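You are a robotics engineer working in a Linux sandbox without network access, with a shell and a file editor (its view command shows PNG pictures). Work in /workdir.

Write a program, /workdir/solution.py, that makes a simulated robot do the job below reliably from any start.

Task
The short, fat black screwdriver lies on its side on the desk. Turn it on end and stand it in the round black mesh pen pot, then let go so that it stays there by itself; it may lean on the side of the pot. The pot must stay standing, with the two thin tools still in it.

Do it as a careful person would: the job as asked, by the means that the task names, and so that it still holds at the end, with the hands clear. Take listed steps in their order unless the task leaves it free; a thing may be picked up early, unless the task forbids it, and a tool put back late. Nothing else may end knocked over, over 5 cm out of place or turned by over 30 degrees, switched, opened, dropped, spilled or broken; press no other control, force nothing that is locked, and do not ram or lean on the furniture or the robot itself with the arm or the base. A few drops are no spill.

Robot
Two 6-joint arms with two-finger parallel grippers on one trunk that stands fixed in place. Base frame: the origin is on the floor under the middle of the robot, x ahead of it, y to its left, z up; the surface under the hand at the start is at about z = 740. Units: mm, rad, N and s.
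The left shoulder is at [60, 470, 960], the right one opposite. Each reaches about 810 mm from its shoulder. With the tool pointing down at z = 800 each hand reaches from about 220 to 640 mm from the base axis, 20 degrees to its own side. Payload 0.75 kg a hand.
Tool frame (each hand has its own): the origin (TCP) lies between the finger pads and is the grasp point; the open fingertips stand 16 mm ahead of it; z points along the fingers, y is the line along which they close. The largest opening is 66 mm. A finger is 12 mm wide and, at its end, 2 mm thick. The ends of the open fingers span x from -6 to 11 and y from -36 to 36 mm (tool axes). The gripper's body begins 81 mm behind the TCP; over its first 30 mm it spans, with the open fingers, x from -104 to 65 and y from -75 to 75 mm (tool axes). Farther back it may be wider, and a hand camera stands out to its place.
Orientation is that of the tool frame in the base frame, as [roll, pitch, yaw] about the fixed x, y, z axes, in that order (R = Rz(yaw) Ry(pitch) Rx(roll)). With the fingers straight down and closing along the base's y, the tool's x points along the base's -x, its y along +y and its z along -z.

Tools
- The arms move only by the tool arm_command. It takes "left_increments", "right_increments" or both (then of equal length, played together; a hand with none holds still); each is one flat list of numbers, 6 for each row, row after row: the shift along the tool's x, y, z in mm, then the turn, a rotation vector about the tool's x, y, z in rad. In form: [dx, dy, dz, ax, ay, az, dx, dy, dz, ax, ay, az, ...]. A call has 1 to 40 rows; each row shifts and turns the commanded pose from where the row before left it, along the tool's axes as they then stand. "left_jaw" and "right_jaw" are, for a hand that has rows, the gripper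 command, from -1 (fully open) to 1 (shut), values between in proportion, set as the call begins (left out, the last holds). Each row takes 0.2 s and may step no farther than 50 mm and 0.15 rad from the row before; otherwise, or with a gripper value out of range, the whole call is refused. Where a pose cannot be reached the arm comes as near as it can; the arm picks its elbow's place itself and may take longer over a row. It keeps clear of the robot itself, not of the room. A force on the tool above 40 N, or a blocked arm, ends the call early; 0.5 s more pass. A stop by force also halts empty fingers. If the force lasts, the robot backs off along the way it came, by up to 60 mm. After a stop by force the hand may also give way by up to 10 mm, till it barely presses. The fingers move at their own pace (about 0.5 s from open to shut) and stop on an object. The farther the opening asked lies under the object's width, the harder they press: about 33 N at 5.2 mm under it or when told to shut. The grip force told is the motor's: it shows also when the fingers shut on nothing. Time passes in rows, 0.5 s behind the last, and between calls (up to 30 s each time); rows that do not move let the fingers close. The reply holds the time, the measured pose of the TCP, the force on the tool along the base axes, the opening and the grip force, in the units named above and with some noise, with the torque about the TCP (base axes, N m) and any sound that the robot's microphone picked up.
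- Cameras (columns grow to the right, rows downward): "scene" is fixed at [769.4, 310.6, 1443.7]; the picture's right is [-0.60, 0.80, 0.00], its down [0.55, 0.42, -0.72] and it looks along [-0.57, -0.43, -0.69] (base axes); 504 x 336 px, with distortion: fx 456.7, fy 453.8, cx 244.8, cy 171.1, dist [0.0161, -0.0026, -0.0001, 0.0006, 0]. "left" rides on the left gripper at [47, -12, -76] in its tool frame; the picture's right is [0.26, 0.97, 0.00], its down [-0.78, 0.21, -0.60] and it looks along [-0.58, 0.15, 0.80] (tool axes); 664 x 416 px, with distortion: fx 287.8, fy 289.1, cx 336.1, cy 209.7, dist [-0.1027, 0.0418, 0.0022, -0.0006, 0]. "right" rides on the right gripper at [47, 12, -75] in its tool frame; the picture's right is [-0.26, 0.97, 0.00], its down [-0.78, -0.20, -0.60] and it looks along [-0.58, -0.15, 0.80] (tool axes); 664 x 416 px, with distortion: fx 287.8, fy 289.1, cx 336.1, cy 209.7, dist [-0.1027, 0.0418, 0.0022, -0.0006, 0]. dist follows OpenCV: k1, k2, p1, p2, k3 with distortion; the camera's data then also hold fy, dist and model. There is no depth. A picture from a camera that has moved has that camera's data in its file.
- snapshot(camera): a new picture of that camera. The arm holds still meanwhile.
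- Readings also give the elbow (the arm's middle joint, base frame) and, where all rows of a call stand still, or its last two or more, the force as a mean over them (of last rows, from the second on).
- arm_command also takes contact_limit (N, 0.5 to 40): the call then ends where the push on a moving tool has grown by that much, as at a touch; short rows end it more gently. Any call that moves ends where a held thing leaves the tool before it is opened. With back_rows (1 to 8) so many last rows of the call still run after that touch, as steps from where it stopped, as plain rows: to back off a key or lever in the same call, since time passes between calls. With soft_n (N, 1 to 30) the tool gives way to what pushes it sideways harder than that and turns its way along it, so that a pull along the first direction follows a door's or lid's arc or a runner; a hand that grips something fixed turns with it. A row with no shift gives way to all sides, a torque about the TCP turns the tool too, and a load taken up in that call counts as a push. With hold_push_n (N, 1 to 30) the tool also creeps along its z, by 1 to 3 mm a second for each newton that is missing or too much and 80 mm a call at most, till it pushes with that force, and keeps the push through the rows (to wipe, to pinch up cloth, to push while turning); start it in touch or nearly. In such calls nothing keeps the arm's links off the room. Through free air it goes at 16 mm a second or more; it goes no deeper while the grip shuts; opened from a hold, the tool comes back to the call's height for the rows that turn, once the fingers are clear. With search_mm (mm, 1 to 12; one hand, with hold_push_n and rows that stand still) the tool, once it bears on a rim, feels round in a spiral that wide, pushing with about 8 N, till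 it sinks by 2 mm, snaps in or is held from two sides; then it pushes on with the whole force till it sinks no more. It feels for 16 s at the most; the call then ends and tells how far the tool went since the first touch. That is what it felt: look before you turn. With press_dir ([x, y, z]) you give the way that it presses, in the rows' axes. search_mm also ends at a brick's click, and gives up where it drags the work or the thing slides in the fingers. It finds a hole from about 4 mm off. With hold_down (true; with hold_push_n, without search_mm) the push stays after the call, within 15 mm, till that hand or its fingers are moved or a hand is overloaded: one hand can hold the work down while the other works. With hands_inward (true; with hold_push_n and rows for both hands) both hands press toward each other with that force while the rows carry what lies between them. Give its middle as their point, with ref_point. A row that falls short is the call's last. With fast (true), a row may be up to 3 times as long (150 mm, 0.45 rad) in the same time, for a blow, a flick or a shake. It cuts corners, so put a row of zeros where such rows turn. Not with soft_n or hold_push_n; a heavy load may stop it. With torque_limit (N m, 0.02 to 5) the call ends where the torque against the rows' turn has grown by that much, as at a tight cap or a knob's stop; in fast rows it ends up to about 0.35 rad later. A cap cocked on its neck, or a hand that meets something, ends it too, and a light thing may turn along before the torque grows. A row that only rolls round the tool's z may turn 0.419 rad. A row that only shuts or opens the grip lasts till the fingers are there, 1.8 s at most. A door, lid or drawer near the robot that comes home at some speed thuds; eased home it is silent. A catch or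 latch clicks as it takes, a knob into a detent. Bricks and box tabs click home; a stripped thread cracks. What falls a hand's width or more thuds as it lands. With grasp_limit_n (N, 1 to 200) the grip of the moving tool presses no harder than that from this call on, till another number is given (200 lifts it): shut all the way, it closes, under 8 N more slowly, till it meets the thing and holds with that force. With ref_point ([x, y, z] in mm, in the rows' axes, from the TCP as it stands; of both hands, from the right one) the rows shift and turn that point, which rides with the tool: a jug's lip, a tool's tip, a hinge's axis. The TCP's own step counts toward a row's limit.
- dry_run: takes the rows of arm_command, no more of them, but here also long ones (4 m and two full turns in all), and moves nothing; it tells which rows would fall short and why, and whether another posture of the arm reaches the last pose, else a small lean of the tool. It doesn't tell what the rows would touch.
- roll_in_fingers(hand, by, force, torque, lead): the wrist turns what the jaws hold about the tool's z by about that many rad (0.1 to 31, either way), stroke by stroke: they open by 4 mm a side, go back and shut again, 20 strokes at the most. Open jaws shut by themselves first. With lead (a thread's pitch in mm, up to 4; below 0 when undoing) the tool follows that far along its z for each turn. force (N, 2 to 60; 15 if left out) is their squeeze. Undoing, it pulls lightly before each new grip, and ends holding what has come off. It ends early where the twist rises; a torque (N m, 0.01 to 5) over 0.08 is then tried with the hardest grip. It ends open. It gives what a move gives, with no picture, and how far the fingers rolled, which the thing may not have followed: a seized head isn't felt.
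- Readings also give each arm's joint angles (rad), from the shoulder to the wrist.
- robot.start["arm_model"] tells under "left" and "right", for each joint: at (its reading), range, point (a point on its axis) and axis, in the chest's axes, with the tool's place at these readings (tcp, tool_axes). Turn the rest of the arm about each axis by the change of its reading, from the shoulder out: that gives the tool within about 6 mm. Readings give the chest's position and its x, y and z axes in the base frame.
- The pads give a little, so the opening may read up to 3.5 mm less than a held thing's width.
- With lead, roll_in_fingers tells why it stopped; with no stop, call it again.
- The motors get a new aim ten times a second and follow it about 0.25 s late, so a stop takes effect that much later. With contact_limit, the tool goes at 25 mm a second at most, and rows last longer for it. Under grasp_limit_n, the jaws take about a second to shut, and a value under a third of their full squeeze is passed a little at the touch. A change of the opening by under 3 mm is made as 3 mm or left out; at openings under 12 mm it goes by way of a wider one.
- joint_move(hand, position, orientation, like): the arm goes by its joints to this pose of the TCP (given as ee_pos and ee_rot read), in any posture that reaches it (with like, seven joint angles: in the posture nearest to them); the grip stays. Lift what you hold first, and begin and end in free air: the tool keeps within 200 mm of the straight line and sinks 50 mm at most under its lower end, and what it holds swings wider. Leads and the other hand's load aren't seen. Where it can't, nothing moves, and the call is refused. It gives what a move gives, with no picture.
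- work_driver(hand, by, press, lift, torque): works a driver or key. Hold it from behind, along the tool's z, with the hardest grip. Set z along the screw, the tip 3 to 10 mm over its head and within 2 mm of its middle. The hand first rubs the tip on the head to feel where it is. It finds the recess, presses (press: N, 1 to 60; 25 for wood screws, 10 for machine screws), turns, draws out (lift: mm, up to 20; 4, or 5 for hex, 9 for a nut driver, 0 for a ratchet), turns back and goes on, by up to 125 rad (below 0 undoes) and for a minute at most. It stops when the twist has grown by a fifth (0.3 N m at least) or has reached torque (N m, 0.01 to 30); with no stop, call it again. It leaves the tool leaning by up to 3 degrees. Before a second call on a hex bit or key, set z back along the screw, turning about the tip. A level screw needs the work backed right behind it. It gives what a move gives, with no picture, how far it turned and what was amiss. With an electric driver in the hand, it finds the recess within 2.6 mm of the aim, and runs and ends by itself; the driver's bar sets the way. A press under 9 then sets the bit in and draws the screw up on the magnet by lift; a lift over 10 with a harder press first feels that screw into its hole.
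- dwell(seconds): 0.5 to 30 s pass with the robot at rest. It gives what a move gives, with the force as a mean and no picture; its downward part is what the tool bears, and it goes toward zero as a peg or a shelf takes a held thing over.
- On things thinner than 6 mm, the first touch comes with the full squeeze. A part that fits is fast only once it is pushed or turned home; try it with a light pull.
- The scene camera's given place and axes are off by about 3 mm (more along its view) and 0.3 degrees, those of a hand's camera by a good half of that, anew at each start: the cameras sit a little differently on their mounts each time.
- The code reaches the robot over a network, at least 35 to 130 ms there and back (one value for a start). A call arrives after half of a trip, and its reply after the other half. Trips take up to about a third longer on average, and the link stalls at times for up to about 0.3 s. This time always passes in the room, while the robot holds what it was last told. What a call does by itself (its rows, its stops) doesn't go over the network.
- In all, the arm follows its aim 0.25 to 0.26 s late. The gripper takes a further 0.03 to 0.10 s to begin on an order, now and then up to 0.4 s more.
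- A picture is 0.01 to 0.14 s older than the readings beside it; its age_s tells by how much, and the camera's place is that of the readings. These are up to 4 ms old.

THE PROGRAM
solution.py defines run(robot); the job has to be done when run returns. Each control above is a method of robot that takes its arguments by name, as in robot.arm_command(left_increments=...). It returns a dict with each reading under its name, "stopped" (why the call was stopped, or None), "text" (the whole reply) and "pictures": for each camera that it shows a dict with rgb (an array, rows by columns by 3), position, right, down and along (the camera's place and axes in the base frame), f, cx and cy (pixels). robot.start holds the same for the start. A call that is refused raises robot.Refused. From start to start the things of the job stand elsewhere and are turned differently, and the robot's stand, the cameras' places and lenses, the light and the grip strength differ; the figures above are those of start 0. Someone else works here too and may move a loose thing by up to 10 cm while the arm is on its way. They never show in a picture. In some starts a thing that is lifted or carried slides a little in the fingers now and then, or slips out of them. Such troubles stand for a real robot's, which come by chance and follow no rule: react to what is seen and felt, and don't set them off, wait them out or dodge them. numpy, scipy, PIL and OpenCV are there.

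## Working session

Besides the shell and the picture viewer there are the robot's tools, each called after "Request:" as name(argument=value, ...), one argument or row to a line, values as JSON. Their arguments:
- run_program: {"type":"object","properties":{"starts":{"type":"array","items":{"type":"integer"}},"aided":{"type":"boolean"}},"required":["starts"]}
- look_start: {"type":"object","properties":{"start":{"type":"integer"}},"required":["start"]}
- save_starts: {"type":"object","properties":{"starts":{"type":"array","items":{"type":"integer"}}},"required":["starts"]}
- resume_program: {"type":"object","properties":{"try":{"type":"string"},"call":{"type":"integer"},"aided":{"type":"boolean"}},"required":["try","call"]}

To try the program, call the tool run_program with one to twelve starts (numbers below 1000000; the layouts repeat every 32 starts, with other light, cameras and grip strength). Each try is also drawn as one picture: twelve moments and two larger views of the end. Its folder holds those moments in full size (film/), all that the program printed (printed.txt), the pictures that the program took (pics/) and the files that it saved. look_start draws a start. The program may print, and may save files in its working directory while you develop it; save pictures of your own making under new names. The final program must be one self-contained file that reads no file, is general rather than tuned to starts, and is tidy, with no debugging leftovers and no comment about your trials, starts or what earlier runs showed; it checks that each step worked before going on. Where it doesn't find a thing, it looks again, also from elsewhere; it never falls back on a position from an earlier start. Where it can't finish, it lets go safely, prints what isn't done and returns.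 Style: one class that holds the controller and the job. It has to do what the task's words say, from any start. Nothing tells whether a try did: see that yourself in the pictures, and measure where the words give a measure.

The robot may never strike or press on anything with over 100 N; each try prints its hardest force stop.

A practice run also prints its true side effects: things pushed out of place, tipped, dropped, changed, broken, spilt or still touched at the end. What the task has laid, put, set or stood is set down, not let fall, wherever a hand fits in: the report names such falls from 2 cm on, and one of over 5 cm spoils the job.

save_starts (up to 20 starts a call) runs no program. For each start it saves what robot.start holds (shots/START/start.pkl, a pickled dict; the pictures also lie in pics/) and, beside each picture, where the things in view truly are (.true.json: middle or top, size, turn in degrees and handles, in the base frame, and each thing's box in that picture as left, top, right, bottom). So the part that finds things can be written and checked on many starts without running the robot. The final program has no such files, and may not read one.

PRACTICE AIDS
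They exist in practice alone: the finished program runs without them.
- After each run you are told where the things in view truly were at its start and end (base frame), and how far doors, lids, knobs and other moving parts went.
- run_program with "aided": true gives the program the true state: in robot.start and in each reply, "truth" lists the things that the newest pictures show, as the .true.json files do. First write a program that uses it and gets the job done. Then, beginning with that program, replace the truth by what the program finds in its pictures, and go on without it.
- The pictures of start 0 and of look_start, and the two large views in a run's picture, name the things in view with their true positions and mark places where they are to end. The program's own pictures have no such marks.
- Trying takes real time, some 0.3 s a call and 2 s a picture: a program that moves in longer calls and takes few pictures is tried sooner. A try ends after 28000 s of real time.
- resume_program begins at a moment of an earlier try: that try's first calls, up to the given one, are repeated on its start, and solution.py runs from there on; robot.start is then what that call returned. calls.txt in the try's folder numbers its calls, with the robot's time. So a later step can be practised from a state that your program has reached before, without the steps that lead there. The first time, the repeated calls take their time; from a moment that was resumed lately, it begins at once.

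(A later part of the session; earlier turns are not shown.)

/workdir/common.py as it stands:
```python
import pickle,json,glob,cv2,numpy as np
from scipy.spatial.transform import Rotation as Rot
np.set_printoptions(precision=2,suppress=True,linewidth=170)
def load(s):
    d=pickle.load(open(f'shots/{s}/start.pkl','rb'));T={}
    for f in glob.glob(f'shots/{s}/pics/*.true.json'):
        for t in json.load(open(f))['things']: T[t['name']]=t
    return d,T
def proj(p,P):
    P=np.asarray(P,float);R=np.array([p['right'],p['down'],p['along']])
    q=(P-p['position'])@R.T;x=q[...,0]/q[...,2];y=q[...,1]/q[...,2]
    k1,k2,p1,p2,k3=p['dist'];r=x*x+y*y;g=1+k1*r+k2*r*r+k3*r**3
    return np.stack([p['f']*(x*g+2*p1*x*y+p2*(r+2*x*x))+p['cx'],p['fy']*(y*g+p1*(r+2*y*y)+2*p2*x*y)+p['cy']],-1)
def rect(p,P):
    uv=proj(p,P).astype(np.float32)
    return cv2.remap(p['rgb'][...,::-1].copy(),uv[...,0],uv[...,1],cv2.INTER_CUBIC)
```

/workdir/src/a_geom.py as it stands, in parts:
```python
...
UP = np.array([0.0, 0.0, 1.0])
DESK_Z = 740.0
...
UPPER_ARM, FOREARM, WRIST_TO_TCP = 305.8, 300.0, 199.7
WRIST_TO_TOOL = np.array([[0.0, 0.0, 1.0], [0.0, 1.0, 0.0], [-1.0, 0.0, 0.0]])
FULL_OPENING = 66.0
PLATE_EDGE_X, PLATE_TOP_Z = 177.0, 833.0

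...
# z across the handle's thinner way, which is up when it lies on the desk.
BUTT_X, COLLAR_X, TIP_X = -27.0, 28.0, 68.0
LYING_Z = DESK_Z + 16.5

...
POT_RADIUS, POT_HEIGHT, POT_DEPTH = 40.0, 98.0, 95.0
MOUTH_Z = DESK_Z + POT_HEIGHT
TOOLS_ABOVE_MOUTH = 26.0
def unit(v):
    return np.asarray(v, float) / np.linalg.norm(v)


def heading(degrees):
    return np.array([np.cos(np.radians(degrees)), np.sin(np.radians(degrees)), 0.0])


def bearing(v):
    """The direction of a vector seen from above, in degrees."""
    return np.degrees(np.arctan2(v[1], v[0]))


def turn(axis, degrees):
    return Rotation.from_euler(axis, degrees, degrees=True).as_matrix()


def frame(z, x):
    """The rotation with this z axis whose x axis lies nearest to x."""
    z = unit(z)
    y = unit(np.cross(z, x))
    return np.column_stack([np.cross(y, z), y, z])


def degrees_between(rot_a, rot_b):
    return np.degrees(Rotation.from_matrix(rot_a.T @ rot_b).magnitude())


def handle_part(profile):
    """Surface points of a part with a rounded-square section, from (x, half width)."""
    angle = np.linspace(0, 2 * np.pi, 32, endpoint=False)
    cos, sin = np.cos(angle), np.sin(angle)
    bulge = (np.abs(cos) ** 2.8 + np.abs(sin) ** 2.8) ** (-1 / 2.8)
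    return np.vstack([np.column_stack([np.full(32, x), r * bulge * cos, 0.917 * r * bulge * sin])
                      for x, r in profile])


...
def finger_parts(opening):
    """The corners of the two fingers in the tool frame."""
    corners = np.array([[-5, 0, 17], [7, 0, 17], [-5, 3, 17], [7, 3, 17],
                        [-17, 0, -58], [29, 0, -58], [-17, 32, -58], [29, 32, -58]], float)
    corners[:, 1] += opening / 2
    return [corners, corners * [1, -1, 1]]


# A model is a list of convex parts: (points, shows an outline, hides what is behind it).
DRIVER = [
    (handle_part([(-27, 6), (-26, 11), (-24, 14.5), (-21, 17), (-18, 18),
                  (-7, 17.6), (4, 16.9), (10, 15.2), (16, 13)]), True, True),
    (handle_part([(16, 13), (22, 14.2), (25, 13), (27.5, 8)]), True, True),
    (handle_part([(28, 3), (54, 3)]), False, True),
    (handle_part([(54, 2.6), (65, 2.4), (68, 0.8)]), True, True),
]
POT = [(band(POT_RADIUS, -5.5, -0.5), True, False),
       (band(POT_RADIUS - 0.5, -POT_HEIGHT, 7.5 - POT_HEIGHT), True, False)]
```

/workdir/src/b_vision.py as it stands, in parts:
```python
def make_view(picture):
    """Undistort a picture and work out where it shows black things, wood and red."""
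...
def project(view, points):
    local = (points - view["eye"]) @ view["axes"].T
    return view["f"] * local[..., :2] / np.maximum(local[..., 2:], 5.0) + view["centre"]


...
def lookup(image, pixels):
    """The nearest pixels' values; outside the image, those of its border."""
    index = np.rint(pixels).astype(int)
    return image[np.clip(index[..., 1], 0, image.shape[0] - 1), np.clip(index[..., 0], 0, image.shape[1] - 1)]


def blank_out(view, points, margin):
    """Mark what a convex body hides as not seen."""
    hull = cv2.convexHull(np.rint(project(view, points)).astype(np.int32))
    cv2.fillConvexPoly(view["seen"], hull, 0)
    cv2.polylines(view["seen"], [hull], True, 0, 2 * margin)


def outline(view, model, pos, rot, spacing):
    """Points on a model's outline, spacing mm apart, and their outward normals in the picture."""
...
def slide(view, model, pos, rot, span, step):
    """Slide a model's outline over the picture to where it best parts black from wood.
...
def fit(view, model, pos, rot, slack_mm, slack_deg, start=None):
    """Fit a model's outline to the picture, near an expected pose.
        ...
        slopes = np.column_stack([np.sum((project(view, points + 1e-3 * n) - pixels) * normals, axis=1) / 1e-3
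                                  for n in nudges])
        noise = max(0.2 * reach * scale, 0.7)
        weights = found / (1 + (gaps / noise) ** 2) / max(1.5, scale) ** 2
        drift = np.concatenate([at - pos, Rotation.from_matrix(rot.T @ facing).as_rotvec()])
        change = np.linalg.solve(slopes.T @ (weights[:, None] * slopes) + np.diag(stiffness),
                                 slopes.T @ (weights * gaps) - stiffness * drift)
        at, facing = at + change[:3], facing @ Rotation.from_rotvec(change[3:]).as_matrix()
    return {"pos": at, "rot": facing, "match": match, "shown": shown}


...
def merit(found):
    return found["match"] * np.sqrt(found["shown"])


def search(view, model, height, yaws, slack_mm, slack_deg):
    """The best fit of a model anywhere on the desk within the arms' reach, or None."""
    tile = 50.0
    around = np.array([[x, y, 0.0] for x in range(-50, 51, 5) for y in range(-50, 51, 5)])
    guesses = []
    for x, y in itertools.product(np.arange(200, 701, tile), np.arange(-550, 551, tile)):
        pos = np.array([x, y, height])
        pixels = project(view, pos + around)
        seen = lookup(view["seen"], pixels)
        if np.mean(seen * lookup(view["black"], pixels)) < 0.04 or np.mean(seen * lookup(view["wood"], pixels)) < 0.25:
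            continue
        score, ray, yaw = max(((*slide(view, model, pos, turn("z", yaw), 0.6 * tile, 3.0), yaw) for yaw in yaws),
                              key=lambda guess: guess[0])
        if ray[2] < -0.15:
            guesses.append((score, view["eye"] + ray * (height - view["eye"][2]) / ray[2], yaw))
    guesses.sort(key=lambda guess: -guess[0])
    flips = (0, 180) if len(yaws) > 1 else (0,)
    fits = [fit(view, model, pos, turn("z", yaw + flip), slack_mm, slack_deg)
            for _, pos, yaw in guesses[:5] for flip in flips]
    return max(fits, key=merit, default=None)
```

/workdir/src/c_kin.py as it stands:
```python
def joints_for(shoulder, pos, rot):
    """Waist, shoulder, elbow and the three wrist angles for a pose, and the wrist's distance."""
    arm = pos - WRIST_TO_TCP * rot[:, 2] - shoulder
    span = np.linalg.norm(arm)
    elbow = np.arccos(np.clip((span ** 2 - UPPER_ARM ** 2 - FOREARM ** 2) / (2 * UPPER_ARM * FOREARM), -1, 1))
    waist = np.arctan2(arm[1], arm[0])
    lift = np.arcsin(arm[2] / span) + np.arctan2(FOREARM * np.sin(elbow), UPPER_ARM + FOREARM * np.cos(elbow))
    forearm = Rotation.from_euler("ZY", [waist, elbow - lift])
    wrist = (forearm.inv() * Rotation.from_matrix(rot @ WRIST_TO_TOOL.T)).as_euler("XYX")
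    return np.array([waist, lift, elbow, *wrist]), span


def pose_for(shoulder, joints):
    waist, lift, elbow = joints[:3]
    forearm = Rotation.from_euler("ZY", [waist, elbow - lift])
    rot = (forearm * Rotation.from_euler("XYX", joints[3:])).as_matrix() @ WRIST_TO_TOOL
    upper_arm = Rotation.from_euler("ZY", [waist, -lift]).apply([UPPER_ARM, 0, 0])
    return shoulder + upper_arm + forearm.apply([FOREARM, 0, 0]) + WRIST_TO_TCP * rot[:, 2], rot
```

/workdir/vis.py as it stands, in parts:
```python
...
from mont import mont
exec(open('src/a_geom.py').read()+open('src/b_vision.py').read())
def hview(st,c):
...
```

```bash
cd /workdir; python3 - <<'E'
import re
s=open('src/a_geom.py').read()
s=s.replace("2.8 + np.abs(sin) ** 2.8) ** (-1 / 2.8)","2.7 + np.abs(sin) ** 2.7) ** (-1 / 2.7)").replace("0.917 * r","0.93 * r")
a=s.index("DRIVER = [");b=s.index("POT = [")
s=s[:a]+'''DRIVER = [
    (handle_part([(-27, 7), (-26, 10), (-24, 13.9), (-21, 16.5), (-18, 17.4),
                  (-7, 17.2), (4, 16.3), (10, 14.2), (14, 12.3)]), True, True),
    (handle_part([(14, 12.3), (20, 13.5), (23, 12.7), (26, 5)]), True, True),
    (handle_part([(26, 3), (53, 3)]), False, True),
    (handle_part([(53, 2.6), (64, 2.4), (67, 0.8)]), True, True),
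]
'''+s[b:]
s=s.replace("BUTT_X, COLLAR_X, TIP_X = -27.0, 28.0, 68.0\nLYING_Z = DESK_Z + 16.5","BUTT_X, TIP_X = -27.0, 68.0\nLYING_Z, LYING_DIP_DEG = DESK_Z + 15.5, 6.0")
s=s.replace('''# A model is a list''','''def box_points(*ranges):
    ticks = [np.linspace(low, high, int((high - low) / 18) + 2) for low, high in ranges]
    return np.array(list(itertools.product(*ticks)))


def lying(yaw):
    """The screwdriver's rotation when it lies on the desk, its tip toward yaw degrees."""
    return turn("z", yaw) @ turn("y", LYING_DIP_DEG)


# A model is a list''')
s=s.rstrip()+'''
# The hand without its fingers, in the tool frame: rail, bracket, camera and wrist.
HAND_BODY = np.vstack([box_points((-32, 32), (-75, 75), (-111, -81)),
                       box_points((-104, -32), (-26, 26), (-135, -81)),
                       box_points((32, 65), (-30, 30), (-100, -64)),
                       box_points((-40, 40), (-40, 40), (-235, -111))])


'''
open('src/a_geom.py','w').write(s)
s=open('src/b_vision.py').read()
a=s.index("def search(")
s=s[:a]+'''def search(view, model, height, rots, slack_mm, slack_deg):
    """The best fit of a model, in any of these rotations, anywhere on the desk; None if there is none."""
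    tile = 50.0
    around = np.array([[x, y, 0.0] for x in range(-50, 51, 5) for y in range(-50, 51, 5)])
    guesses = []
    for x, y in itertools.product(np.arange(200, 701, tile), np.arange(-550, 551, tile)):
        pos = np.array([x, y, height])
        pixels = project(view, pos + around)
        seen = lookup(view["seen"], pixels)
        if np.mean(seen * lookup(view["black"], pixels)) < 0.04 or np.mean(seen * lookup(view["wood"], pixels)) < 0.2:
            continue
        score, ray, rot = max(((*slide(view, model, pos, rot, 0.6 * tile, 3.0), rot) for rot in rots),
                              key=lambda guess: guess[0])
        if ray[2] < -0.15:
            guesses.append((score, view["eye"] + ray * (height - view["eye"][2]) / ray[2], rot))
    guesses.sort(key=lambda guess: -guess[0])
    twists = (0, 180, -15, 15) if len(rots) > 1 else (0,)
    fits = [fit(view, model, pos, turn("z", twist) @ rot, slack_mm, slack_deg)
            for _, pos, rot in guesses[:4] for twist in twists]
    return max(fits, key=merit, default=None)


def find_red_tool(view, pot):
    """The bearings, in degrees from the pot's axis, of the red tool's foot and top; None if it is not seen."""
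    bearings = np.arange(0, 360, 6)
    ring = np.array([heading(b) for b in bearings])
    feet, tops = 29 * ring - (POT_DEPTH - 3) * UP, 32 * ring
    share = np.linspace(0.05, 0.9, 24)[:, None]
    rods = feet[:, None, None] * (1 - share) + tops[None, :, None] * share
    pixels = project(view, rods @ pot["rot"].T + pot["pos"])
    scores = lookup(cv2.GaussianBlur(view["red"], (0, 0), 1.5), pixels).mean(axis=2)
    foot, top = np.unravel_index(np.argmax(scores), scores.shape)
    return (bearings[foot], bearings[top]) if scores[foot, top] > 0.3 else None


'''
s=s.replace('''    return {"pos": at, "rot": facing, "match": match, "shown": shown}''','''    return {"pos": at, "rot": facing, "match": match, "shown": shown}''')
open('src/b_vision.py','w').write(s)
E
cat > src/d_job.py <<'E'
def line(shoulder, start, end, pace):
    """Poses along a straight line, at most pace mm apart; the wrist turns as its joints allow."""
    first, last = joints_for(shoulder, *start)[0], joints_for(shoulder, *end)[0]
    short_turn = degrees_between(start[1], end[1]) < 25 and abs(last[5] - first[5]) < 2.0
    twist = Rotation.from_matrix(start[1].T @ end[1]).as_rotvec()
    sweep = np.linalg.norm(twist if short_turn else (last - first)[3:])
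    count = int(max(np.linalg.norm(end[0] - start[0]) / pace, sweep / 0.12)) + 1
    return [(start[0] + share * (end[0] - start[0]),
             start[1] @ Rotation.from_rotvec(share * twist).as_matrix() if short_turn
             else pose_for(shoulder, first + share * (last - first))[1])
            for share in np.arange(1, count + 1) / count]


def rows_between(start, end):
    """The rows of arm_command that lead from one pose to the next."""
    shift = end[0] - start[0]
    twist = Rotation.from_matrix(start[1].T @ end[1]).as_rotvec()
    count = int(max(np.linalg.norm(shift) / 48, np.linalg.norm(twist) / 0.145)) + 1
    return [[*((start[1] @ Rotation.from_rotvec(twist * i / count).as_matrix()).T @ shift / count), *(twist / count)]
            for i in range(count)]


def grip_pose(driver, pitch, roll, yaw):
    """The hand's pose for taking the lying screwdriver by its handle, leaning by these degrees."""
    rot = turn("z", bearing(driver["rot"][:, 0])) @ turn("x", roll) @ turn("y", pitch) @ turn("z", yaw) @ HAND_DOWN
    depth = 7.0 + 14.0 * abs(np.sin(np.radians(roll)))
    return driver["pos"] - depth * rot[:, 2] - 2.0 * rot[:, 0], rot


def backed_off(pose, distance):
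    """A pose drawn back along the fingers, and a little aside so that the camera sees past them."""
    return pose[0] + pose[1] @ [0.15 * distance, 0.0, -distance], pose[1]


def end_on_pose(driver, side):
    """The hand's pose for taking the screwdriver by its butt, its camera toward side.

    The hand is askew to the screwdriver, so that the camera sees the tip past the handle.
    """
    axis = driver["rot"][:, 0]
    return driver["pos"] + (BUTT_X + 7.0) * axis, frame(axis, side) @ turn("y", -15)


HAND_DOWN = frame(-UP, heading(180))


class Job:
    """The controller of both arms, and the job. A step that did not work raises RuntimeError."""

    def __init__(self, robot):
        self.robot = robot
        self.state = robot.start
        self.shoulder, self.aim, self.way = {}, {}, {}
        for hand in ("left", "right"):
            self.shoulder[hand] = np.add(robot.start["chest position"], robot.start["arm_model"][hand]["point"][1])
            self.forget_aim(hand)
        self.desk_view = make_view(robot.start["pictures"]["scene"])
        self.pot = None
        self.holder = None
        self.in_hand = None

    # Moving

    def pose(self, hand):
        return (np.array(self.state[hand + "_ee_pos"], float),
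                Rotation.from_euler("xyz", self.state[hand + "_ee_rot"]).as_matrix())

    def forget_aim(self, hand):
        self.aim[hand], self.way[hand] = self.pose(hand), np.zeros(6)

    def command(self, hand, rows, **options):
        for first in range(0, len(rows), 40):
            options[hand + "_increments"] = [float(v) for row in rows[first:first + 40] for v in row]
            self.state = self.robot.arm_command(**options)
            if self.state["stopped"]:
                self.forget_aim(hand)
                raise RuntimeError(f"the {hand} arm stopped: {self.state['stopped']}")

    def follow(self, hand, poses):
        """Lead the hand through poses, aiming ahead by each joint's sag and friction."""
        shoulder = self.shoulder[hand]
        joints = joints_for(shoulder, *self.pose(hand))[0]
        sag = joints_for(shoulder, *self.aim[hand])[0] - joints - JOINT_FRICTION * self.way[hand]
        rows = []
        for pose in poses:
            wanted = joints_for(shoulder, *pose)[0]
            self.way[hand] = np.clip(self.way[hand] + (wanted - joints) / 0.002, -1, 1)
            aim = pose_for(shoulder, wanted + sag + JOINT_FRICTION * self.way[hand])
            rows += rows_between(self.aim[hand], aim)
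            self.aim[hand], joints = aim, wanted
        self.command(hand, rows)

    def move(self, hand, pose, pace=20.0, within=4.0):
        """Go straight to a pose, and correct twice at most where the arm ends up off it."""
        for _ in range(3):
            self.follow(hand, line(self.shoulder[hand], self.pose(hand), pose, pace))
            if np.linalg.norm(self.pose(hand)[0] - pose[0]) < within:
                break

    def shift(self, hand, by, pace=15.0):
        pos, rot = self.pose(hand)
        self.move(hand, self.pulled_in(hand, (pos + by, rot)), pace, within=10.0)

    def pulled_in(self, hand, pose):
        """The pose, moved toward the shoulder as far as the arm's length demands."""
        arm = pose[0] - WRIST_TO_TCP * pose[1][:, 2] - self.shoulder[hand]
        excess = np.hypot(*arm[:2]) - np.sqrt(MAX_SPAN ** 2 - arm[2] ** 2)
        return pose[0] - max(excess, 0.0) * heading(bearing(arm)), pose[1]

    def travel(self, hand, pose):
        """Go to a pose by the lowest way that keeps clear of the pot, the desk and the robot."""
        start, shoulder = self.pose(hand), self.shoulder[hand]
        enough = min(25.0, self.clearance(hand, start) - 2, self.clearance(hand, pose) - 2)
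        for height in range(760, 1041, 40):
            stops = [self.pulled_in(hand, (pos + max(height - pos[2], 0.0) * UP, rot)) for pos, rot in (start, pose)]
            stops = [start, *stops, pose]
            poses = [p for a, b in zip(stops, stops[1:]) for p in line(shoulder, a, b, 28.0)]
            poses = [self.pulled_in(hand, p) for p in poses]
            if all(self.clearance(hand, p) >= enough for p in poses):
                break
        self.follow(hand, poses)
        if np.linalg.norm(self.pose(hand)[0] - pose[0]) > 6.0:
            self.move(hand, poses[-1], within=6.0)

    def park(self, hand):
        pose = np.array([290.0, 0.7 * self.shoulder[hand][1], 1030.0]), HAND_DOWN
        if np.linalg.norm(self.pose(hand)[0] - pose[0]) > 20.0:
            self.travel(hand, pose)

    def jaws(self, hand, opening):
        """Set the fingers' opening in mm; 0 grips."""
        self.command(hand, [[0.0] * 6] * 3, **{hand + "_jaw": max(1.0 - 2.0 * opening / FULL_OPENING, -1.0)})

    def reaches(self, hand, pose):
        joints, span = joints_for(self.shoulder[hand], *pose)
        return 200 < span < MAX_SPAN and abs(joints[3]) < 2.6 and 0.4 < joints[4] < 2.1 and abs(joints[5]) < 2.98

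    def clearance(self, hand, pose):
        """How far the hand and its load keep from the pot, the robot's plate and the desk."""
        front = finger_parts(50.0)
        if hand == self.holder:
            front += [points[::4] @ self.in_hand["rot"].T + self.in_hand["pos"] for points, _, _ in DRIVER]
        points = np.vstack([HAND_BODY, *front]) @ pose[1].T + pose[0]
        x, _, z = points.T
        gaps = [np.hypot(np.maximum(x - PLATE_EDGE_X, 0), np.maximum(z - PLATE_TOP_Z, 0)).min(),
                z[:len(HAND_BODY)].min() - DESK_Z, z.min() - DESK_Z + 20.0]
        if self.pot is not None:
            radial = np.linalg.norm(points[:, :2] - self.pot[:2], axis=1) - POT_RADIUS - 6.0
            gaps.append(np.hypot(np.maximum(radial, 0), np.maximum(z - MOUTH_Z - TOOLS_ABOVE_MOUTH, 0)).min())
        return min(gaps)

    # Looking

    def look(self, camera):
        view = make_view(self.robot.snapshot(camera=camera)["pictures"][camera])
        if camera != "scene":
            pos, rot = self.pose(camera)
            for corners in finger_parts(self.state[camera + "_width"]):
                blank_out(view, corners @ rot.T + pos, 4)
        return view

    def views(self):
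        """Pictures of the desk: the fixed camera's, then the free hands' from several places."""
        yield "scene", self.look("scene")
        free = [hand for hand in ("right", "left") if hand != self.holder]
        for hand in free:
            self.park(hand)
        yield "scene", self.look("scene")
        for hand in free if self.holder is None else []:
            side = np.sign(self.shoulder[hand][1])
            for x, y in ((300, 330), (300, 180), (300, 30), (420, 80), (440, 280)):
                self.travel(hand, (np.array([x, side * y, 1000.0]), HAND_DOWN @ turn("y", 15)))
                yield hand, self.look(hand)
            self.park(hand)

    def spot_pot(self, camera, view):
        """Note where the pot stands, if this picture shows it."""
        slack = ([40, 40, 1], 0.5) if camera == "scene" else ([20, 20, 8], 4)
        pot = search(view, POT, MOUTH_Z, [np.eye(3)], *slack)
        if pot is None or merit(pot) < 0.45:
            return None
        self.pot = pot["pos"]
        return pot

    def find_driver(self):
        """Find the pot, and the screwdriver where it lies on the desk."""
        driver = None
        for camera, view in self.views():
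            pot = self.spot_pot(camera, view)
            if pot is not None:
                blank_out(view, np.vstack([points for points, _, _ in POT]) @ pot["rot"].T + pot["pos"], 1)
            driver = driver or self.spot_driver(camera, view)
            if driver is not None and self.pot is not None:
                return driver
        raise RuntimeError("the pot is not in sight" if self.pot is None else "the screwdriver is not in sight")

    @staticmethod
    def spot_driver(camera, view):
        slack = ([40, 40, 1], [1, 1, 40]) if camera == "scene" else ([20, 20, 8], [5, 4, 40])
        driver = search(view, DRIVER, LYING_Z, [lying(yaw) for yaw in range(0, 360, 30)], *slack)
        return driver if driver is not None and merit(driver) > 0.55 else None

    def held_driver(self):
        """The held screwdriver's pose in the base frame, as last seen."""
        pos, rot = self.pose(self.holder)
        return {"pos": pos + rot @ self.in_hand["pos"], "rot": rot @ self.in_hand["rot"]}

    def note_hold(self, hand, driver):
        pos, rot = self.pose(hand)
        self.holder = hand
        self.in_hand = {"pos": rot.T @ (driver["pos"] - pos), "rot": rot.T @ driver["rot"]}

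    def grips(self, hand):
        return 20.0 < self.state[hand + "_width"] < 42.0 and self.state[hand + "_grip_force"] > 5.0

    def check_hold(self):
        """Feel that the screwdriver is still held and see how it sits. Gives the picture, with it blanked out."""
        hand = self.holder
        if not self.grips(hand):
            raise RuntimeError(f"the {hand} hand has lost the screwdriver")
        view, driver = self.look(hand), self.held_driver()
        seen = track(view, DRIVER, driver["pos"], driver["rot"], 4, 6)
        if merit(seen) > 0.3:
            driver = seen
            self.note_hold(hand, driver)
        for points, _, _ in DRIVER:
            blank_out(view, points @ driver["rot"].T + driver["pos"], 3)
        return view

    def clutter(self, place, radius):
        """The share of the desk round a place that is not seen to be bare wood."""
        rings = np.array([r * heading(b) for r in np.linspace(0.3, 1, 4) * radius for b in range(0, 360, 15)])
        pixels = project(self.desk_view, rings + [place[0], place[1], DESK_Z])
        return np.mean(np.where(lookup(self.desk_view["seen"], pixels), lookup(self.desk_view["wood"], pixels) < 0.5, 0.3))

    # Picking up

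    def plan_grip(self, driver):
        """Choose the hand and its lean. Gives them, and whether that grip suits the handover."""
        fitting = itertools.product(["right"], (0, 6, 12, 20, 28), (-16, -8, 0, 8, 16), (-12, 0, 12))
        any_grip = itertools.product(["right", "left"], range(-30, 31, 10), range(-24, 25, 8), (0, 180))
        for suits, options, least in ((True, fitting, 12.0), (False, any_grip, 3.0)):
            plans = []
            for hand, pitch, roll, yaw in options:
                poses = [backed_off(grip_pose(driver, pitch, roll, yaw), d) for d in (0, 50, 100, 150)]
                spare = [grip_pose(driver, pitch, roll, yaw + d) for d in (-5, 5)]
                if all(self.reaches(hand, pose) for pose in poses[:2] + spare):
                    room = min(self.clearance(hand, pose) for pose in poses)
                    cost = 0.3 * abs(pitch - 10) + abs(roll) + 2 * abs((yaw + 90) % 180 - 90) + 2 * max(22 - room, 0)
                    if room >= least:
                        plans.append((cost, hand, (pitch, roll, yaw)))
            if plans:
                return *min(plans)[1:], suits
        raise RuntimeError("no hand can get at the screwdriver")

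    def pick_up(self):
        """Take the screwdriver from above. Tells whether the grip suits the handover."""
        driver = self.find_driver()
        hand, lean, suits = self.plan_grip(driver)
        self.park("left" if hand == "right" else "right")
        self.jaws(hand, 60.0)
        self.travel(hand, self.pulled_in(hand, backed_off(grip_pose(driver, *lean), 140)))
        seen = self.spot_driver(hand, self.look(hand))
        pot_before = self.pot
        self.spot_pot("scene", self.look("scene"))
        if (seen is None or np.linalg.norm(seen["pos"] - driver["pos"]) > 40
                or degrees_between(seen["rot"], driver["rot"]) > 30 or np.linalg.norm(self.pot - pot_before) > 15):
            raise RuntimeError("the things are not where they were")
        driver = seen
        for distance, slack in ((60, 8), (28, 5), (0, 4)):
            self.move(hand, backed_off(grip_pose(driver, *lean), distance), pace=6 + distance / 4, within=3.0)
            driver = track(self.look(hand), DRIVER, driver["pos"], lying(bearing(driver["rot"][:, 0])), slack, [5, 4, 6])
            if merit(driver) < 0.4:
                raise RuntimeError("the screwdriver is not under the hand")
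        if np.linalg.norm(grip_pose(driver, *lean)[0] - self.pose(hand)[0]) > 4.0:
            self.move(hand, grip_pose(driver, *lean), pace=5.0)
        self.jaws(hand, 0.0)
        if not self.grips(hand):
            raise RuntimeError("the fingers missed the handle")
        self.note_hold(hand, driver)
        self.square_up()
        self.shift(hand, 45 * UP, pace=10.0)
        self.check_hold()
        return suits

    def square_up(self):
        """Shutting, the fingers have centred the handle and laid its faces against their pads."""
        axis = unit(self.in_hand["rot"][:, 0] * [1, 0, 1])
        faces = [frame(z, axis) for z in ([0, 1, 0], [0, -1, 0], np.cross(axis, [0, 1, 0]), np.cross([0, 1, 0], axis))]
        self.in_hand = {"pos": self.in_hand["pos"] * [1, 0, 1],
                        "rot": min(faces, key=lambda rot: degrees_between(rot, self.in_hand["rot"]))}

    def carrying_pose(self, pos, rot):
        """The pose of the holding hand that puts the screwdriver at this pose."""
        hand_rot = rot @ self.in_hand["rot"].T
        return pos - hand_rot @ self.in_hand["pos"], hand_rot

    def lay_down(self):
        """Lay the screwdriver on bare desk where the right hand can take it well."""
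        hand, driver = self.holder, self.held_driver()
        plans = []
        for x, y, swing in itertools.product(range(300, 441, 35), range(-200, 1, 40), range(-90, 91, 30)):
            pos = np.array([x, y, LYING_Z])
            rot = turn("z", swing) @ driver["rot"]
            pose, next_grip = self.carrying_pose(pos, rot), grip_pose({"pos": pos, "rot": rot}, 10, 0, 0)
            if (self.reaches(hand, pose) and self.reaches("right", next_grip)
                    and abs(joints_for(self.shoulder["right"], *next_grip)[0][5]) < 2.6):
                room = min(self.clearance(hand, pose), np.linalg.norm((pos - self.pot)[:2]) - 150)
                plans.append((max(20 - room, 0) + 100 * self.clutter(pos, 90) + 0.05 * abs(swing)
                              + 0.03 * np.linalg.norm(pos - driver["pos"]), pose))
        if not plans:
            raise RuntimeError("there is no place to lay the screwdriver")
        pos, rot = min(plans, key=lambda plan: plan[0])[1]
        self.travel(hand, (pos + 35 * UP, rot))
        self.move(hand, (pos + 12 * UP, rot), pace=8.0)
        self.lower(hand, 26.0)
        self.release(hand, 60.0)

    def lower(self, hand, distance, push=5.0):
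        """Lower the hand until it trails by push mm. Tells whether it met something."""
        pos, rot = self.pose(hand)
        steps = int(np.ceil(distance / 4.0))
        for step in range(1, steps + 1):
            self.follow(hand, [(np.append(pos[:2], self.pose(hand)[0][2] - distance / steps), rot)])
            if self.pose(hand)[0][2] - pos[2] + step * distance / steps > push:
                return True
        return False

    def release(self, hand, opening):
        self.jaws(hand, opening)
        self.holder = None
        self.shift(hand, 70 * UP, pace=8.0)

    # Handing over

    def plan_handover(self):
        """The right hand's pose for offering the butt, tip slanting down, over bare desk."""
        plans = []
        for x, y, z, toward, dip in itertools.product(range(300, 421, 40), range(-180, 61, 40), (840, 900),
                                                      (-110, -90, -70), (60, 70)):
            pos = np.array([x, y, z], float)
            rot = turn("z", toward) @ turn("y", dip)
            axis = self.in_hand["rot"][:, 0]
            hand_rot = rot @ frame(np.cross(axis, [0, 1, 0]), axis).T
            offer = pos - hand_rot @ self.in_hand["pos"], hand_rot
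            take = end_on_pose({"pos": pos, "rot": rot}, -hand_rot[:, 1])
            poses = [("right", offer), ("right", backed_off(offer, 70)), ("left", take), ("left", backed_off(take, 70))]
            if all(self.reaches(*pose) for pose in poses):
                room = min(self.clearance(*pose) for pose in poses)
                bend = min(joints_for(self.shoulder[hand], *pose)[0][4] for hand, pose in poses)
                backdrop = pos + 70 * hand_rot[:, 1] + 40 * heading(toward)
                plans.append((2 * max(35 - room, 0) + 60 * max(0.7 - bend, 0) + 0.2 * z
                              + 100 * self.clutter(pos, 110) + 100 * self.clutter(backdrop, 70)
                              + 0.5 * max(130 - np.linalg.norm((backdrop - self.pot)[:2]), 0), offer))
        if not plans:
            raise RuntimeError("the hands have no place to meet")
        return min(plans, key=lambda plan: plan[0])[1]

    def hand_over(self):
        """The left hand takes the butt, its fingers crosswise between those of the right."""
        self.travel("right", self.plan_handover())
        self.check_hold()
        self.jaws("left", 54.0)
        expected = self.held_driver()
        giver_pos, giver_rot = self.pose("right")
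        side, axis = -giver_rot[:, 1], expected["rot"][:, 0]
        model = DRIVER + [((corners @ giver_rot.T + giver_pos - expected["pos"]) @ expected["rot"], False, True)
                          for corners in finger_parts(self.state["right_width"])]
        pos, rot = end_on_pose(expected, side)
        self.travel("left", (pos - 130 * axis + 30 * side, rot))
        driver = expected
        for back, aside, slack in ((60, 35, 12), (34, 12, 6), (30, 0, 4), (0, 0, 3)):
            pos, rot = end_on_pose(driver, side)
            self.move("left", (pos - back * driver["rot"][:, 0] + aside * side, rot), pace=6 + back / 4, within=2.5)
            if not self.grips("right"):
                raise RuntimeError("the right hand has lost the screwdriver")
            driver = track(self.look("left"), model, driver["pos"], driver["rot"], slack, slack / 2)
            if merit(driver) < 0.35:
                raise RuntimeError("the left hand does not see the offered handle")
        if np.linalg.norm(end_on_pose(driver, side)[0] - self.pose("left")[0]) > 3.0:
            self.move("left", end_on_pose(driver, side), pace=4.0, within=2.5)
        self.jaws("left", 0.0)
        if not self.grips("left"):
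            raise RuntimeError("the left hand missed the handle")
        self.jaws("right", 60.0)
        self.note_hold("left", driver)
        self.square_up()
        self.shift("right", -75 * giver_rot[:, 2])
        self.check_hold()
        self.shift("right", np.array([0.0, -70.0, 20.0]), pace=25.0)
        self.park("right")

    # Standing it in the pot

    def upright_pose(self, tip, toward, up=UP):
        """The left hand's pose that holds the screwdriver on end, with its tip here and the camera toward a bearing."""
        axis = self.in_hand["rot"][:, 0]
        rot = frame(-up, heading(toward)) @ frame(axis, [1, 0, 0]).T
        return tip - rot @ (self.in_hand["pos"] + TIP_X * axis), rot

    def tip(self):
        driver = self.held_driver()
        return driver["pos"] + TIP_X * driver["rot"][:, 0]

    def hover_over_pot(self):
        self.spot_pot("scene", self.look("scene"))
        toward = bearing(self.shoulder["left"] - self.pot)
        above = (TOOLS_ABOVE_MOUTH + 18) * UP
        self.travel("left", self.upright_pose(self.pot + above + 45 * heading(toward) + 70 * heading(toward + 90), toward))
        view = self.check_hold()
        pot = self.spot_pot("left", view)
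        if pot is None:
            raise RuntimeError("the left hand does not see the pot")
        red = find_red_tool(view, pot)
        print('red', red)
        if red is not None:
            toward += (red[1] - toward + 90) % 180 - 90
        for height, slack in ((TOOLS_ABOVE_MOUTH + 14, 8), (0, 5), (-25, 4)):
            up = pot["rot"][:, 2]
            self.move("left", self.upright_pose(pot["pos"] + height * up, toward, up), pace=10.0, within=2.0)
            pot = track(self.check_hold(), POT, pot["pos"], pot["rot"], slack, [1.5, 1.5, 0.1])
            if merit(pot) < 0.3:
                raise RuntimeError("the pot is not under the screwdriver")
        return pot, toward

    def run(self):
        while not self.pick_up():
            self.lay_down()
        self.hand_over()
        self.hover_over_pot()


def run(robot):
    Job(robot).run()
E
python3 - <<'E'
s=open('/workdir/src/a_geom.py').read()
s=s.replace("FULL_OPENING = 66.0\n","MAX_SPAN = 592.0\nJOINT_FRICTION = np.array([2.5, 15.0, 5.0, 2.5, 4.0, 2.0]) * 1e-3  # by how much a moving joint trails its aim\nFULL_OPENING = 66.0\n")
open('/workdir/src/a_geom.py','w').write(s)
E
cat > src/z_dev.py <<'E'


# ---- development wrapper ----
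import pickle, sys, traceback
np.set_printoptions(precision=1, suppress=True, linewidth=200)
_TILES = []
def _draw(v, m, f, label):
    g = np.clip(v['warmth']*200+20, 0, 255).astype(np.uint8); im = np.dstack([g, g, g]); im[v['seen'] == 0, 0] = 110
    P, N = outline(v, m, f['pos'], f['rot'], 2.); uv = project(v, P)
    if len(uv) < 3: return
    c = (uv.min(0)+uv.max(0))/2; w = min(np.ptp(uv, axis=0).max()*1.5+10, 600); k = 240/w
    im = cv2.warpAffine(im, np.array([[k, 0, 120-k*c[0]], [0, k, 120-k*c[1]]]), (240, 240))
    for u in np.rint((uv-c)*k+120).astype(int):
        if 0 <= u[0] < 239 and 0 <= u[1] < 239: im[u[1]:u[1]+2, u[0]:u[0]+2] = (0, 0, 255)
    cv2.putText(im, f'{len(_TILES)} {label} {merit(f):.2f}', (2, 12), 0, .42, (0, 200, 0), 1); _TILES.append(im)
def _wrap(fn):
    def g(v, m, *a):
        f = fn(v, m, *a); who = sys._getframe(1).f_code.co_name
        if f is None: print('  ', fn.__name__, who, None); return f
        ax = f['rot'][:, 2 if m is POT else 0]
        print(f'   #{len(_TILES)}', fn.__name__, who, v.get('cam'), 'pot' if m is POT else 'drv', f['pos'], 'az %.0f el %.0f' % (bearing(ax), np.degrees(np.arcsin(min(ax[2], 1)))), 'm %.2f s %.2f' % (f['match'], f['shown']),
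              ('d ' + str(f['pos']-a[0])) if fn.__name__ == 'track' else '')
        _draw(v, m, f, who); return f
    return g
track = _wrap(track); search = _wrap(search)
class Dev(Job):
    def __init__(s, robot):
        s.log = []; s.truth = {}; super().__init__(robot); s.upd(robot.start)
        class R:
            def __getattr__(_, n):
                a = getattr(robot, n)
                if n not in ('snapshot', 'arm_command', 'dwell'): return a
                def call(**k):
                    r = a(**k); s.upd(r)
                    if n == 'snapshot':
                        s.log.append((k['camera'], {**{a: b for a, b in s.state.items() if a != 'pictures'}, **r})); s.tell(k['camera'])
                    else:
                        extra = {a: b for a, b in r.items() if not a.startswith(('left', 'right', 'chest')) and a not in ('text', 'time_s', 'truth', 'pictures') and b}
                        if extra: print('   EXTRA', r['time_s'], extra)
                    return r
                return call
        s.robot = R()
    def upd(s, r):
        for q in r.get('truth') or []: s.truth[q['name']] = q
    def tell(s, cam):
        T = s.truth
        if 'pen pot' in T and 'stubby screwdriver' in T and 'pin vice' in T and 'fibreglass brush' in T:
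            d = T['stubby screwdriver']; C = np.array(T['pen pot']['centre'])*[1, 1, 0]; c = np.array(d['centre']); h = np.array(d['handles'][0]) if d.get('handles') else c
            near = np.linalg.norm((c-C)[:2]) < 60
            print(f'      [{len(s.log)-1}] TRUE drv', (c-C if near else c+(h-c)*.78), 'tilt', d['tilt'], 'pot', C[:2], T['pen pot']['tilt'], *([np.array(T[n]['centre'])-C for n in ('fibreglass brush', 'pin vice')] if near else []))
    def look(s, c):
        v = super().look(c); v['cam'] = f'{c}[{len(s.log)-1}]'; return v
    def follow(s, h, poses):
        try: super().follow(h, poses)
        finally:
            p, R = s.pose(h); print(' ', sys._getframe(1).f_code.co_name, h[0], 't%.1f' % s.state['time_s'], len(poses), p, 'err', p-poses[-1][0], '%.1f' % degrees_between(R, poses[-1][1]), 'F', s.state[h+'_wrist_force'], 'w', s.state[h+'_width'])
    def jaws(s, h, o):
        super().jaws(h, o); print('  jaws', h, o, s.state[h+'_width'], s.state[h+'_grip_force'])
    def note_hold(s, h, d):
        super().note_hold(h, d); print('      hold', h, s.in_hand['pos'], np.degrees(np.arcsin(s.in_hand['rot'][:, 0].clip(-1, 1))))
    def plan_grip(s, d):
        r = super().plan_grip(d); print('PLAN', r); return r
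def _main(job): job.run()
def run(robot):
    out = sys.stdout; sys.stdout = open('dev.txt', 'w')
    job = Dev(robot)
    try: _main(job)
    except Exception: print('CRASH', traceback.format_exc())
    finally:
        sys.stdout.close(); sys.stdout = out
        print(''.join(l for l in open('dev.txt') if not l.startswith(' ') or 'File' in l)[-900:])
        pickle.dump(job.log, open('log.pkl', 'wb'))
        if _TILES:
            T = _TILES + [_TILES[0]*0]*(-len(_TILES) % 7)
            cv2.imwrite('fits.png', np.vstack([np.hstack(T[i:i+7]) for i in range(0, len(T), 7)]))
E
cat > build.sh <<'E'
cd /workdir; cat src/a_geom.py src/b_vision.py src/c_kin.py src/d_job.py > clean.py
if [ "$1" = final ]; then cp clean.py solution.py; else cat clean.py src/z_dev.py $1 > solution.py; fi
E
sh build.sh; cat > t5.py <<'E'
from common import *
from clean import *
import time
for s in range(32):
    d,T=load(s)
    class R: start=d; snapshot=staticmethod(lambda camera:d)
    j=Job(R);t=time.time();dr=j.find_driver();t1=time.time();sd=T['stubby screwdriver']
    try: h,l,ok=j.plan_grip(dr)
    except RuntimeError as e: print(s,e);continue
    v=make_view(d['pictures']['scene'])
    print(s,'%.0f %.2f'%(np.linalg.norm(dr['pos']-sd['centre']+20.5*heading(sd['yaw'])),merit(dr)),h,l,ok,'%.0f'%j.clearance(h,grip_pose(dr,*l)),'%.1f %.1f'%(t1-t,time.time()-t1))
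E
python3 t5.py | paste - -
```

```text
0 5 0.99 right (12, 0, 0) True 24 0.8 0.1	1 5 0.98 right (12, 0, 0) True 24 0.6 0.1
2 5 1.00 right (10, 0, 180) False 25 0.6 0.2	3 3 0.98 right (0, -16, 0) True 22 0.8 0.1
4 5 0.99 right (6, 0, 0) True 25 1.3 0.0	5 13 1.00 right (12, 0, 0) True 24 1.0 0.1
6 3 0.93 right (12, 0, 0) True 24 0.7 0.1	7 5 1.00 right (12, 0, 0) True 24 0.8 0.1
8 6 0.98 right (6, 0, 0) True 25 0.7 0.0	9 8 0.97 right (12, 0, 0) True 24 0.9 0.1
10 4 1.00 right (12, 0, 0) True 24 0.6 0.1	11 4 0.88 right (10, -24, 180) False 19 1.0 0.1
12 7 0.98 right (12, 0, 0) True 24 0.6 0.1	13 1 1.00 right (20, 8, 0) True 22 0.7 0.0
14 5 0.98 right (12, -8, 0) True 22 0.8 0.0	15 3 0.98 right (12, 0, 0) True 24 0.9 0.1
16 3 1.00 right (12, 0, 0) True 24 0.7 0.1	17 3 0.98 right (12, 0, 0) True 24 0.9 0.1
18 6 0.99 right (6, -16, -12) True 21 0.6 0.1	19 3 0.96 right (12, 0, 0) True 24 0.7 0.1
20 7 0.93 right (0, 0, 0) True 21 1.4 0.1	21 7 0.97 right (12, 8, 0) True 22 1.2 0.0
22 5 1.00 right (12, -8, 0) True 22 0.8 0.0	23 6 0.98 right (12, 0, 0) True 24 0.6 0.1
24 3 0.95 right (6, 0, 0) True 25 0.5 0.1	25 2 1.00 right (12, 8, 0) True 22 0.6 0.0
26 5 0.98 right (6, 0, 0) True 25 0.6 0.1	27 4 1.00 right (12, 0, 0) True 24 1.0 0.1
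28 8 1.00 right (0, 16, 0) True 22 0.5 0.1	29 2 1.00 right (6, 0, 0) True 24 0.7 0.1
30 3 0.99 right (12, -8, 0) True 22 1.0 0.1	31 8 0.98 right (12, 0, 0) True 24 1.8 0.1
```

Request:
run_program(
  starts=[1,2,11],
  aided=true,
)

```text
start 1: the program ran to its end; ended at 27 s after 16 calls; force stops 0; side effects: none; picture: runs/008_start1/film.png
truly, at the start (base frame, mm): stubby screwdriver middle [301.0, -182.0, 756.0], turned 105.0 degrees; pen pot middle [380.0, 50.0, 789.0], turned 90.0 degrees; fibreglass brush middle [369.0, 58.0, 803.0], turned 90.0 degrees; pin vice middle [391.0, 42.0, 803.0], turned 90.0 degrees; lid middle [540.0, -450.0, 813.0], turned 90.0 degrees; jeweller's screwdriver middle [576.0, -134.0, 746.0], turned 93.0 degrees; axle punch middle [572.0, 54.0, 746.0], turned 117.0 degrees; tin of grey paint middle [540.0, -450.0, 775.0], turned 90.0 degrees; brass wheel gauge middle [579.0, -8.0, 745.0], turned 78.0 degrees; jeweller's screwdriver middle [600.0, -120.0, 746.0], turned 97.0 degrees; black tool tray middle [600.0, 24.0, 749.0], turned 95.0 degrees; jeweller's screwdriver middle [628.0, -135.0, 746.0], turned 91.0 degrees
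truly, at the end (base frame, mm): stubby screwdriver middle [430.0, -56.0, 757.0], turned -70.0 degrees; pen pot middle [380.0, 50.0, 789.0], turned 90.0 degrees; pin vice middle [391.0, 42.0, 803.0], turned 90.0 degrees; fibreglass brush middle [369.0, 58.0, 803.0], turned 90.0 degrees; brass wheel gauge middle [579.0, -8.0, 745.0], turned 78.0 degrees; axle punch middle [572.0, 54.0, 746.0], turned 117.0 degrees; jeweller's screwdriver middle [651.0, -112.0, 746.0], turned 98.0 degrees; black tool tray middle [600.0, 24.0, 749.0], turned 95.0 degrees; tweezer arm middle [622.0, 23.0, 747.0], turned to 0.0 degrees (shut 0.0, open 5.0); steel tweezers middle [627.0, 25.0, 747.0], turned 99.0 degrees; spray bottle middle [340.0, 625.0, 875.0], turned 180.0 degrees; tin of grey paint middle [540.0, -450.0, 775.0], turned 90.0 degrees; spares tub lid middle [705.0, -265.0, 771.0], turned 95.0 degrees; milky spares tub middle [705.0, -265.0, 755.0], turned 95.0 degrees; small screw middle [553.0, 179.0, 744.0], turned 67.0 degrees; left catch of the spares tub middle [712.0, -331.0, 763.0], turned to -0.0 degrees (shut 0.0, open 90.0)
truly, parts that move: tweezer arm turns from 0 (shut) to 5 (open) degrees: 0 at the start, 0 to 0 on the way, 0 at the end; left catch of the spares tub turns from 0 (shut) to 90 (open) degrees: -0 at the start, -0 to -0 on the way, -0 at the end
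PLAN ('right', (12, 0, 0), True)
CRASH Traceback (most recent call last):
  File "solution.py", line 835, in run
  File "solution.py", line 831, in _main
  File "solution.py", line 763, in run
  File "solution.py", line 695, in hand_over
  File "solution.py", line 455, in travel
  File "solution.py", line 822, in follow
  File "solution.py", line 425, in follow
  File "solution.py", line 411, in command
RuntimeError: the right arm stopped: stopped in row 36 (right hand): the held thing left the tool; the commanded pose is now the measured one

start 2: the program ran to its end; ended at 9 s after 8 calls; force stops 0; side effects: none; picture: runs/008_start2/film.png
truly, at the start (base frame, mm): stubby screwdriver middle [266.0, -123.0, 756.0], turned 180.0 degrees; pen pot middle [380.0, 100.0, 789.0], turned 90.0 degrees; fibreglass brush middle [369.0, 108.0, 803.0], turned 90.0 degrees; pin vice middle [391.0, 92.0, 803.0], turned 90.0 degrees; axle punch middle [572.0, 104.0, 746.0], turned 117.0 degrees; brass wheel gauge middle [579.0, 42.0, 745.0], turned 78.0 degrees; black tool tray middle [600.0, 74.0, 749.0], turned 95.0 degrees; lid middle [540.0, -400.0, 813.0], turned 90.0 degrees; tweezer arm middle [622.0, 73.0, 747.0], turned to 0.0 degrees (shut 0.0, open 5.0); jeweller's screwdriver middle [576.0, -84.0, 746.0], turned 93.0 degrees; steel tweezers middle [627.0, 75.0, 747.0], turned 99.0 degrees; tin of grey paint middle [540.0, -400.0, 775.0], turned 90.0 degrees; jeweller's screwdriver middle [600.0, -70.0, 746.0], turned 97.0 degrees; jeweller's screwdriver middle [628.0, -85.0, 746.0], turned 91.0 degrees; glue bottle cap middle [510.0, -500.0, 820.0], turned 90.0 degrees
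truly, at the end (base frame, mm): stubby screwdriver middle [255.0, -172.0, 757.0], turned 166.0 degrees; pen pot middle [380.0, 100.0, 789.0], turned 90.0 degrees; pin vice middle [391.0, 92.0, 803.0], turned 90.0 degrees; fibreglass brush middle [369.0, 108.0, 803.0], turned 90.0 degrees; jeweller's screwdriver middle [600.0, -70.0, 746.0], turned 97.0 degrees; brass wheel gauge middle [579.0, 42.0, 745.0], turned 78.0 degrees; jeweller's screwdriver middle [628.0, -85.0, 746.0], turned 91.0 degrees; axle punch middle [572.0, 104.0, 746.0], turned 117.0 degrees; lid middle [540.0, -400.0, 813.0], turned 90.0 degrees; tin of grey paint middle [540.0, -400.0, 775.0], turned 90.0 degrees; black tool tray middle [600.0, 74.0, 749.0], turned 95.0 degrees; jeweller's screwdriver middle [651.0, -62.0, 746.0], turned 98.0 degrees; spray bottle middle [340.0, 675.0, 875.0], turned 180.0 degrees; tweezer arm middle [622.0, 73.0, 747.0], turned to 0.0 degrees (shut 0.0, open 5.0); steel tweezers middle [627.0, 75.0, 747.0], turned 99.0 degrees; right catch of the spares tub middle [700.0, -149.0, 763.0], turned to -0.0 degrees (shut 0.0, open 90.0)
truly, parts that move: tweezer arm turns from 0 (shut) to 5 (open) degrees: 0 at the start, 0 to 0 on the way, 0 at the end; right catch of the spares tub turns from 0 (shut) to 90 (open) degrees: -0 at the start, -0 to -0 on the way, -0 at the end
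PLAN ('right', (10, 0, 180), False)
CRASH Traceback (most recent call last):
  File "solution.py", line 835, in run
  File "solution.py", line 831, in _main
  File "solution.py", line 761, in run
  File "solution.py", line 608, in pick_up
RuntimeError: the screwdriver is not under the hand

start 11: the program ran to its end; ended at 20 s after 19 calls; force stops 1, the hardest at 40 N; side effects: stubby screwdriver is still touched; picture: runs/008_start11/film.png
truly, at the start (base frame, mm): stubby screwdriver middle [487.0, 49.0, 756.0], turned 164.0 degrees; pen pot middle [430.0, 150.0, 789.0], turned 90.0 degrees; pin vice middle [441.0, 142.0, 803.0], turned 90.0 degrees; fibreglass brush middle [419.0, 158.0, 803.0], turned 90.0 degrees; jeweller's screwdriver middle [626.0, -34.0, 746.0], turned 93.0 degrees; jeweller's screwdriver middle [650.0, -20.0, 746.0], turned 97.0 degrees; brass wheel gauge middle [629.0, 92.0, 745.0], turned 78.0 degrees; jeweller's screwdriver middle [678.0, -35.0, 746.0], turned 91.0 degrees; lid middle [590.0, -350.0, 813.0], turned 90.0 degrees; axle punch middle [622.0, 154.0, 746.0], turned 117.0 degrees; black tool tray middle [650.0, 124.0, 749.0], turned 95.0 degrees
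truly, at the end (base frame, mm): stubby screwdriver middle [487.0, 46.0, 811.0], turned 163.0 degrees; pen pot middle [430.0, 150.0, 789.0], turned 90.0 degrees; pin vice middle [441.0, 142.0, 803.0], turned 90.0 degrees; fibreglass brush middle [419.0, 158.0, 803.0], turned 90.0 degrees; brass wheel gauge middle [629.0, 92.0, 745.0], turned 78.0 degrees; jeweller's screwdriver middle [626.0, -34.0, 746.0], turned 93.0 degrees; jeweller's screwdriver middle [650.0, -20.0, 746.0], turned 97.0 degrees; axle punch middle [622.0, 154.0, 746.0], turned 117.0 degrees; black tool tray middle [650.0, 124.0, 749.0], turned 95.0 degrees; tweezer arm middle [672.0, 123.0, 747.0], turned to 0.0 degrees (shut 0.0, open 5.0); steel tweezers middle [677.0, 125.0, 747.0], turned 99.0 degrees; jeweller's screwdriver middle [678.0, -35.0, 746.0], turned 91.0 degrees; jeweller's screwdriver middle [701.0, -12.0, 746.0], turned 98.0 degrees; right catch of the spares tub middle [750.0, -99.0, 763.0], turned to -0.0 degrees (shut 0.0, open 90.0); plain wheel middle [816.0, -21.0, 746.0], turned 110.0 degrees; spares tub lid middle [755.0, -165.0, 771.0], turned 95.0 degrees
truly, parts that move: spray bottle trigger turns from 0 (shut) to 20 (open) degrees: -0 at the start, -0 to -0 on the way, -0 at the end; tweezer arm turns from 0 (shut) to 5 (open) degrees: 0 at the start, 0 to 0 on the way, 0 at the end; right catch of the spares tub turns from 0 (shut) to 90 (open) degrees: -0 at the start, -0 to -0 on the way, -0 at the end
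PLAN ('right', (10, -24, 180), False)
CRASH Traceback (most recent call last):
  File "solution.py", line 835, in run
  File "solution.py", line 831, in _main
  File "solution.py", line 762, in run
  File "solution.py", line 648, in lay_down
  File "solution.py", line 455, in travel
  File "solution.py", line 822, in follow
  File "solution.py", line 425, in follow
  File "solution.py", line 411, in command
RuntimeError: the right arm stopped: stopped in row 3 (right hand): the force on the tool passed its limit at 40 N (the readings are from after the stop); the commanded pose is now the measured one
```

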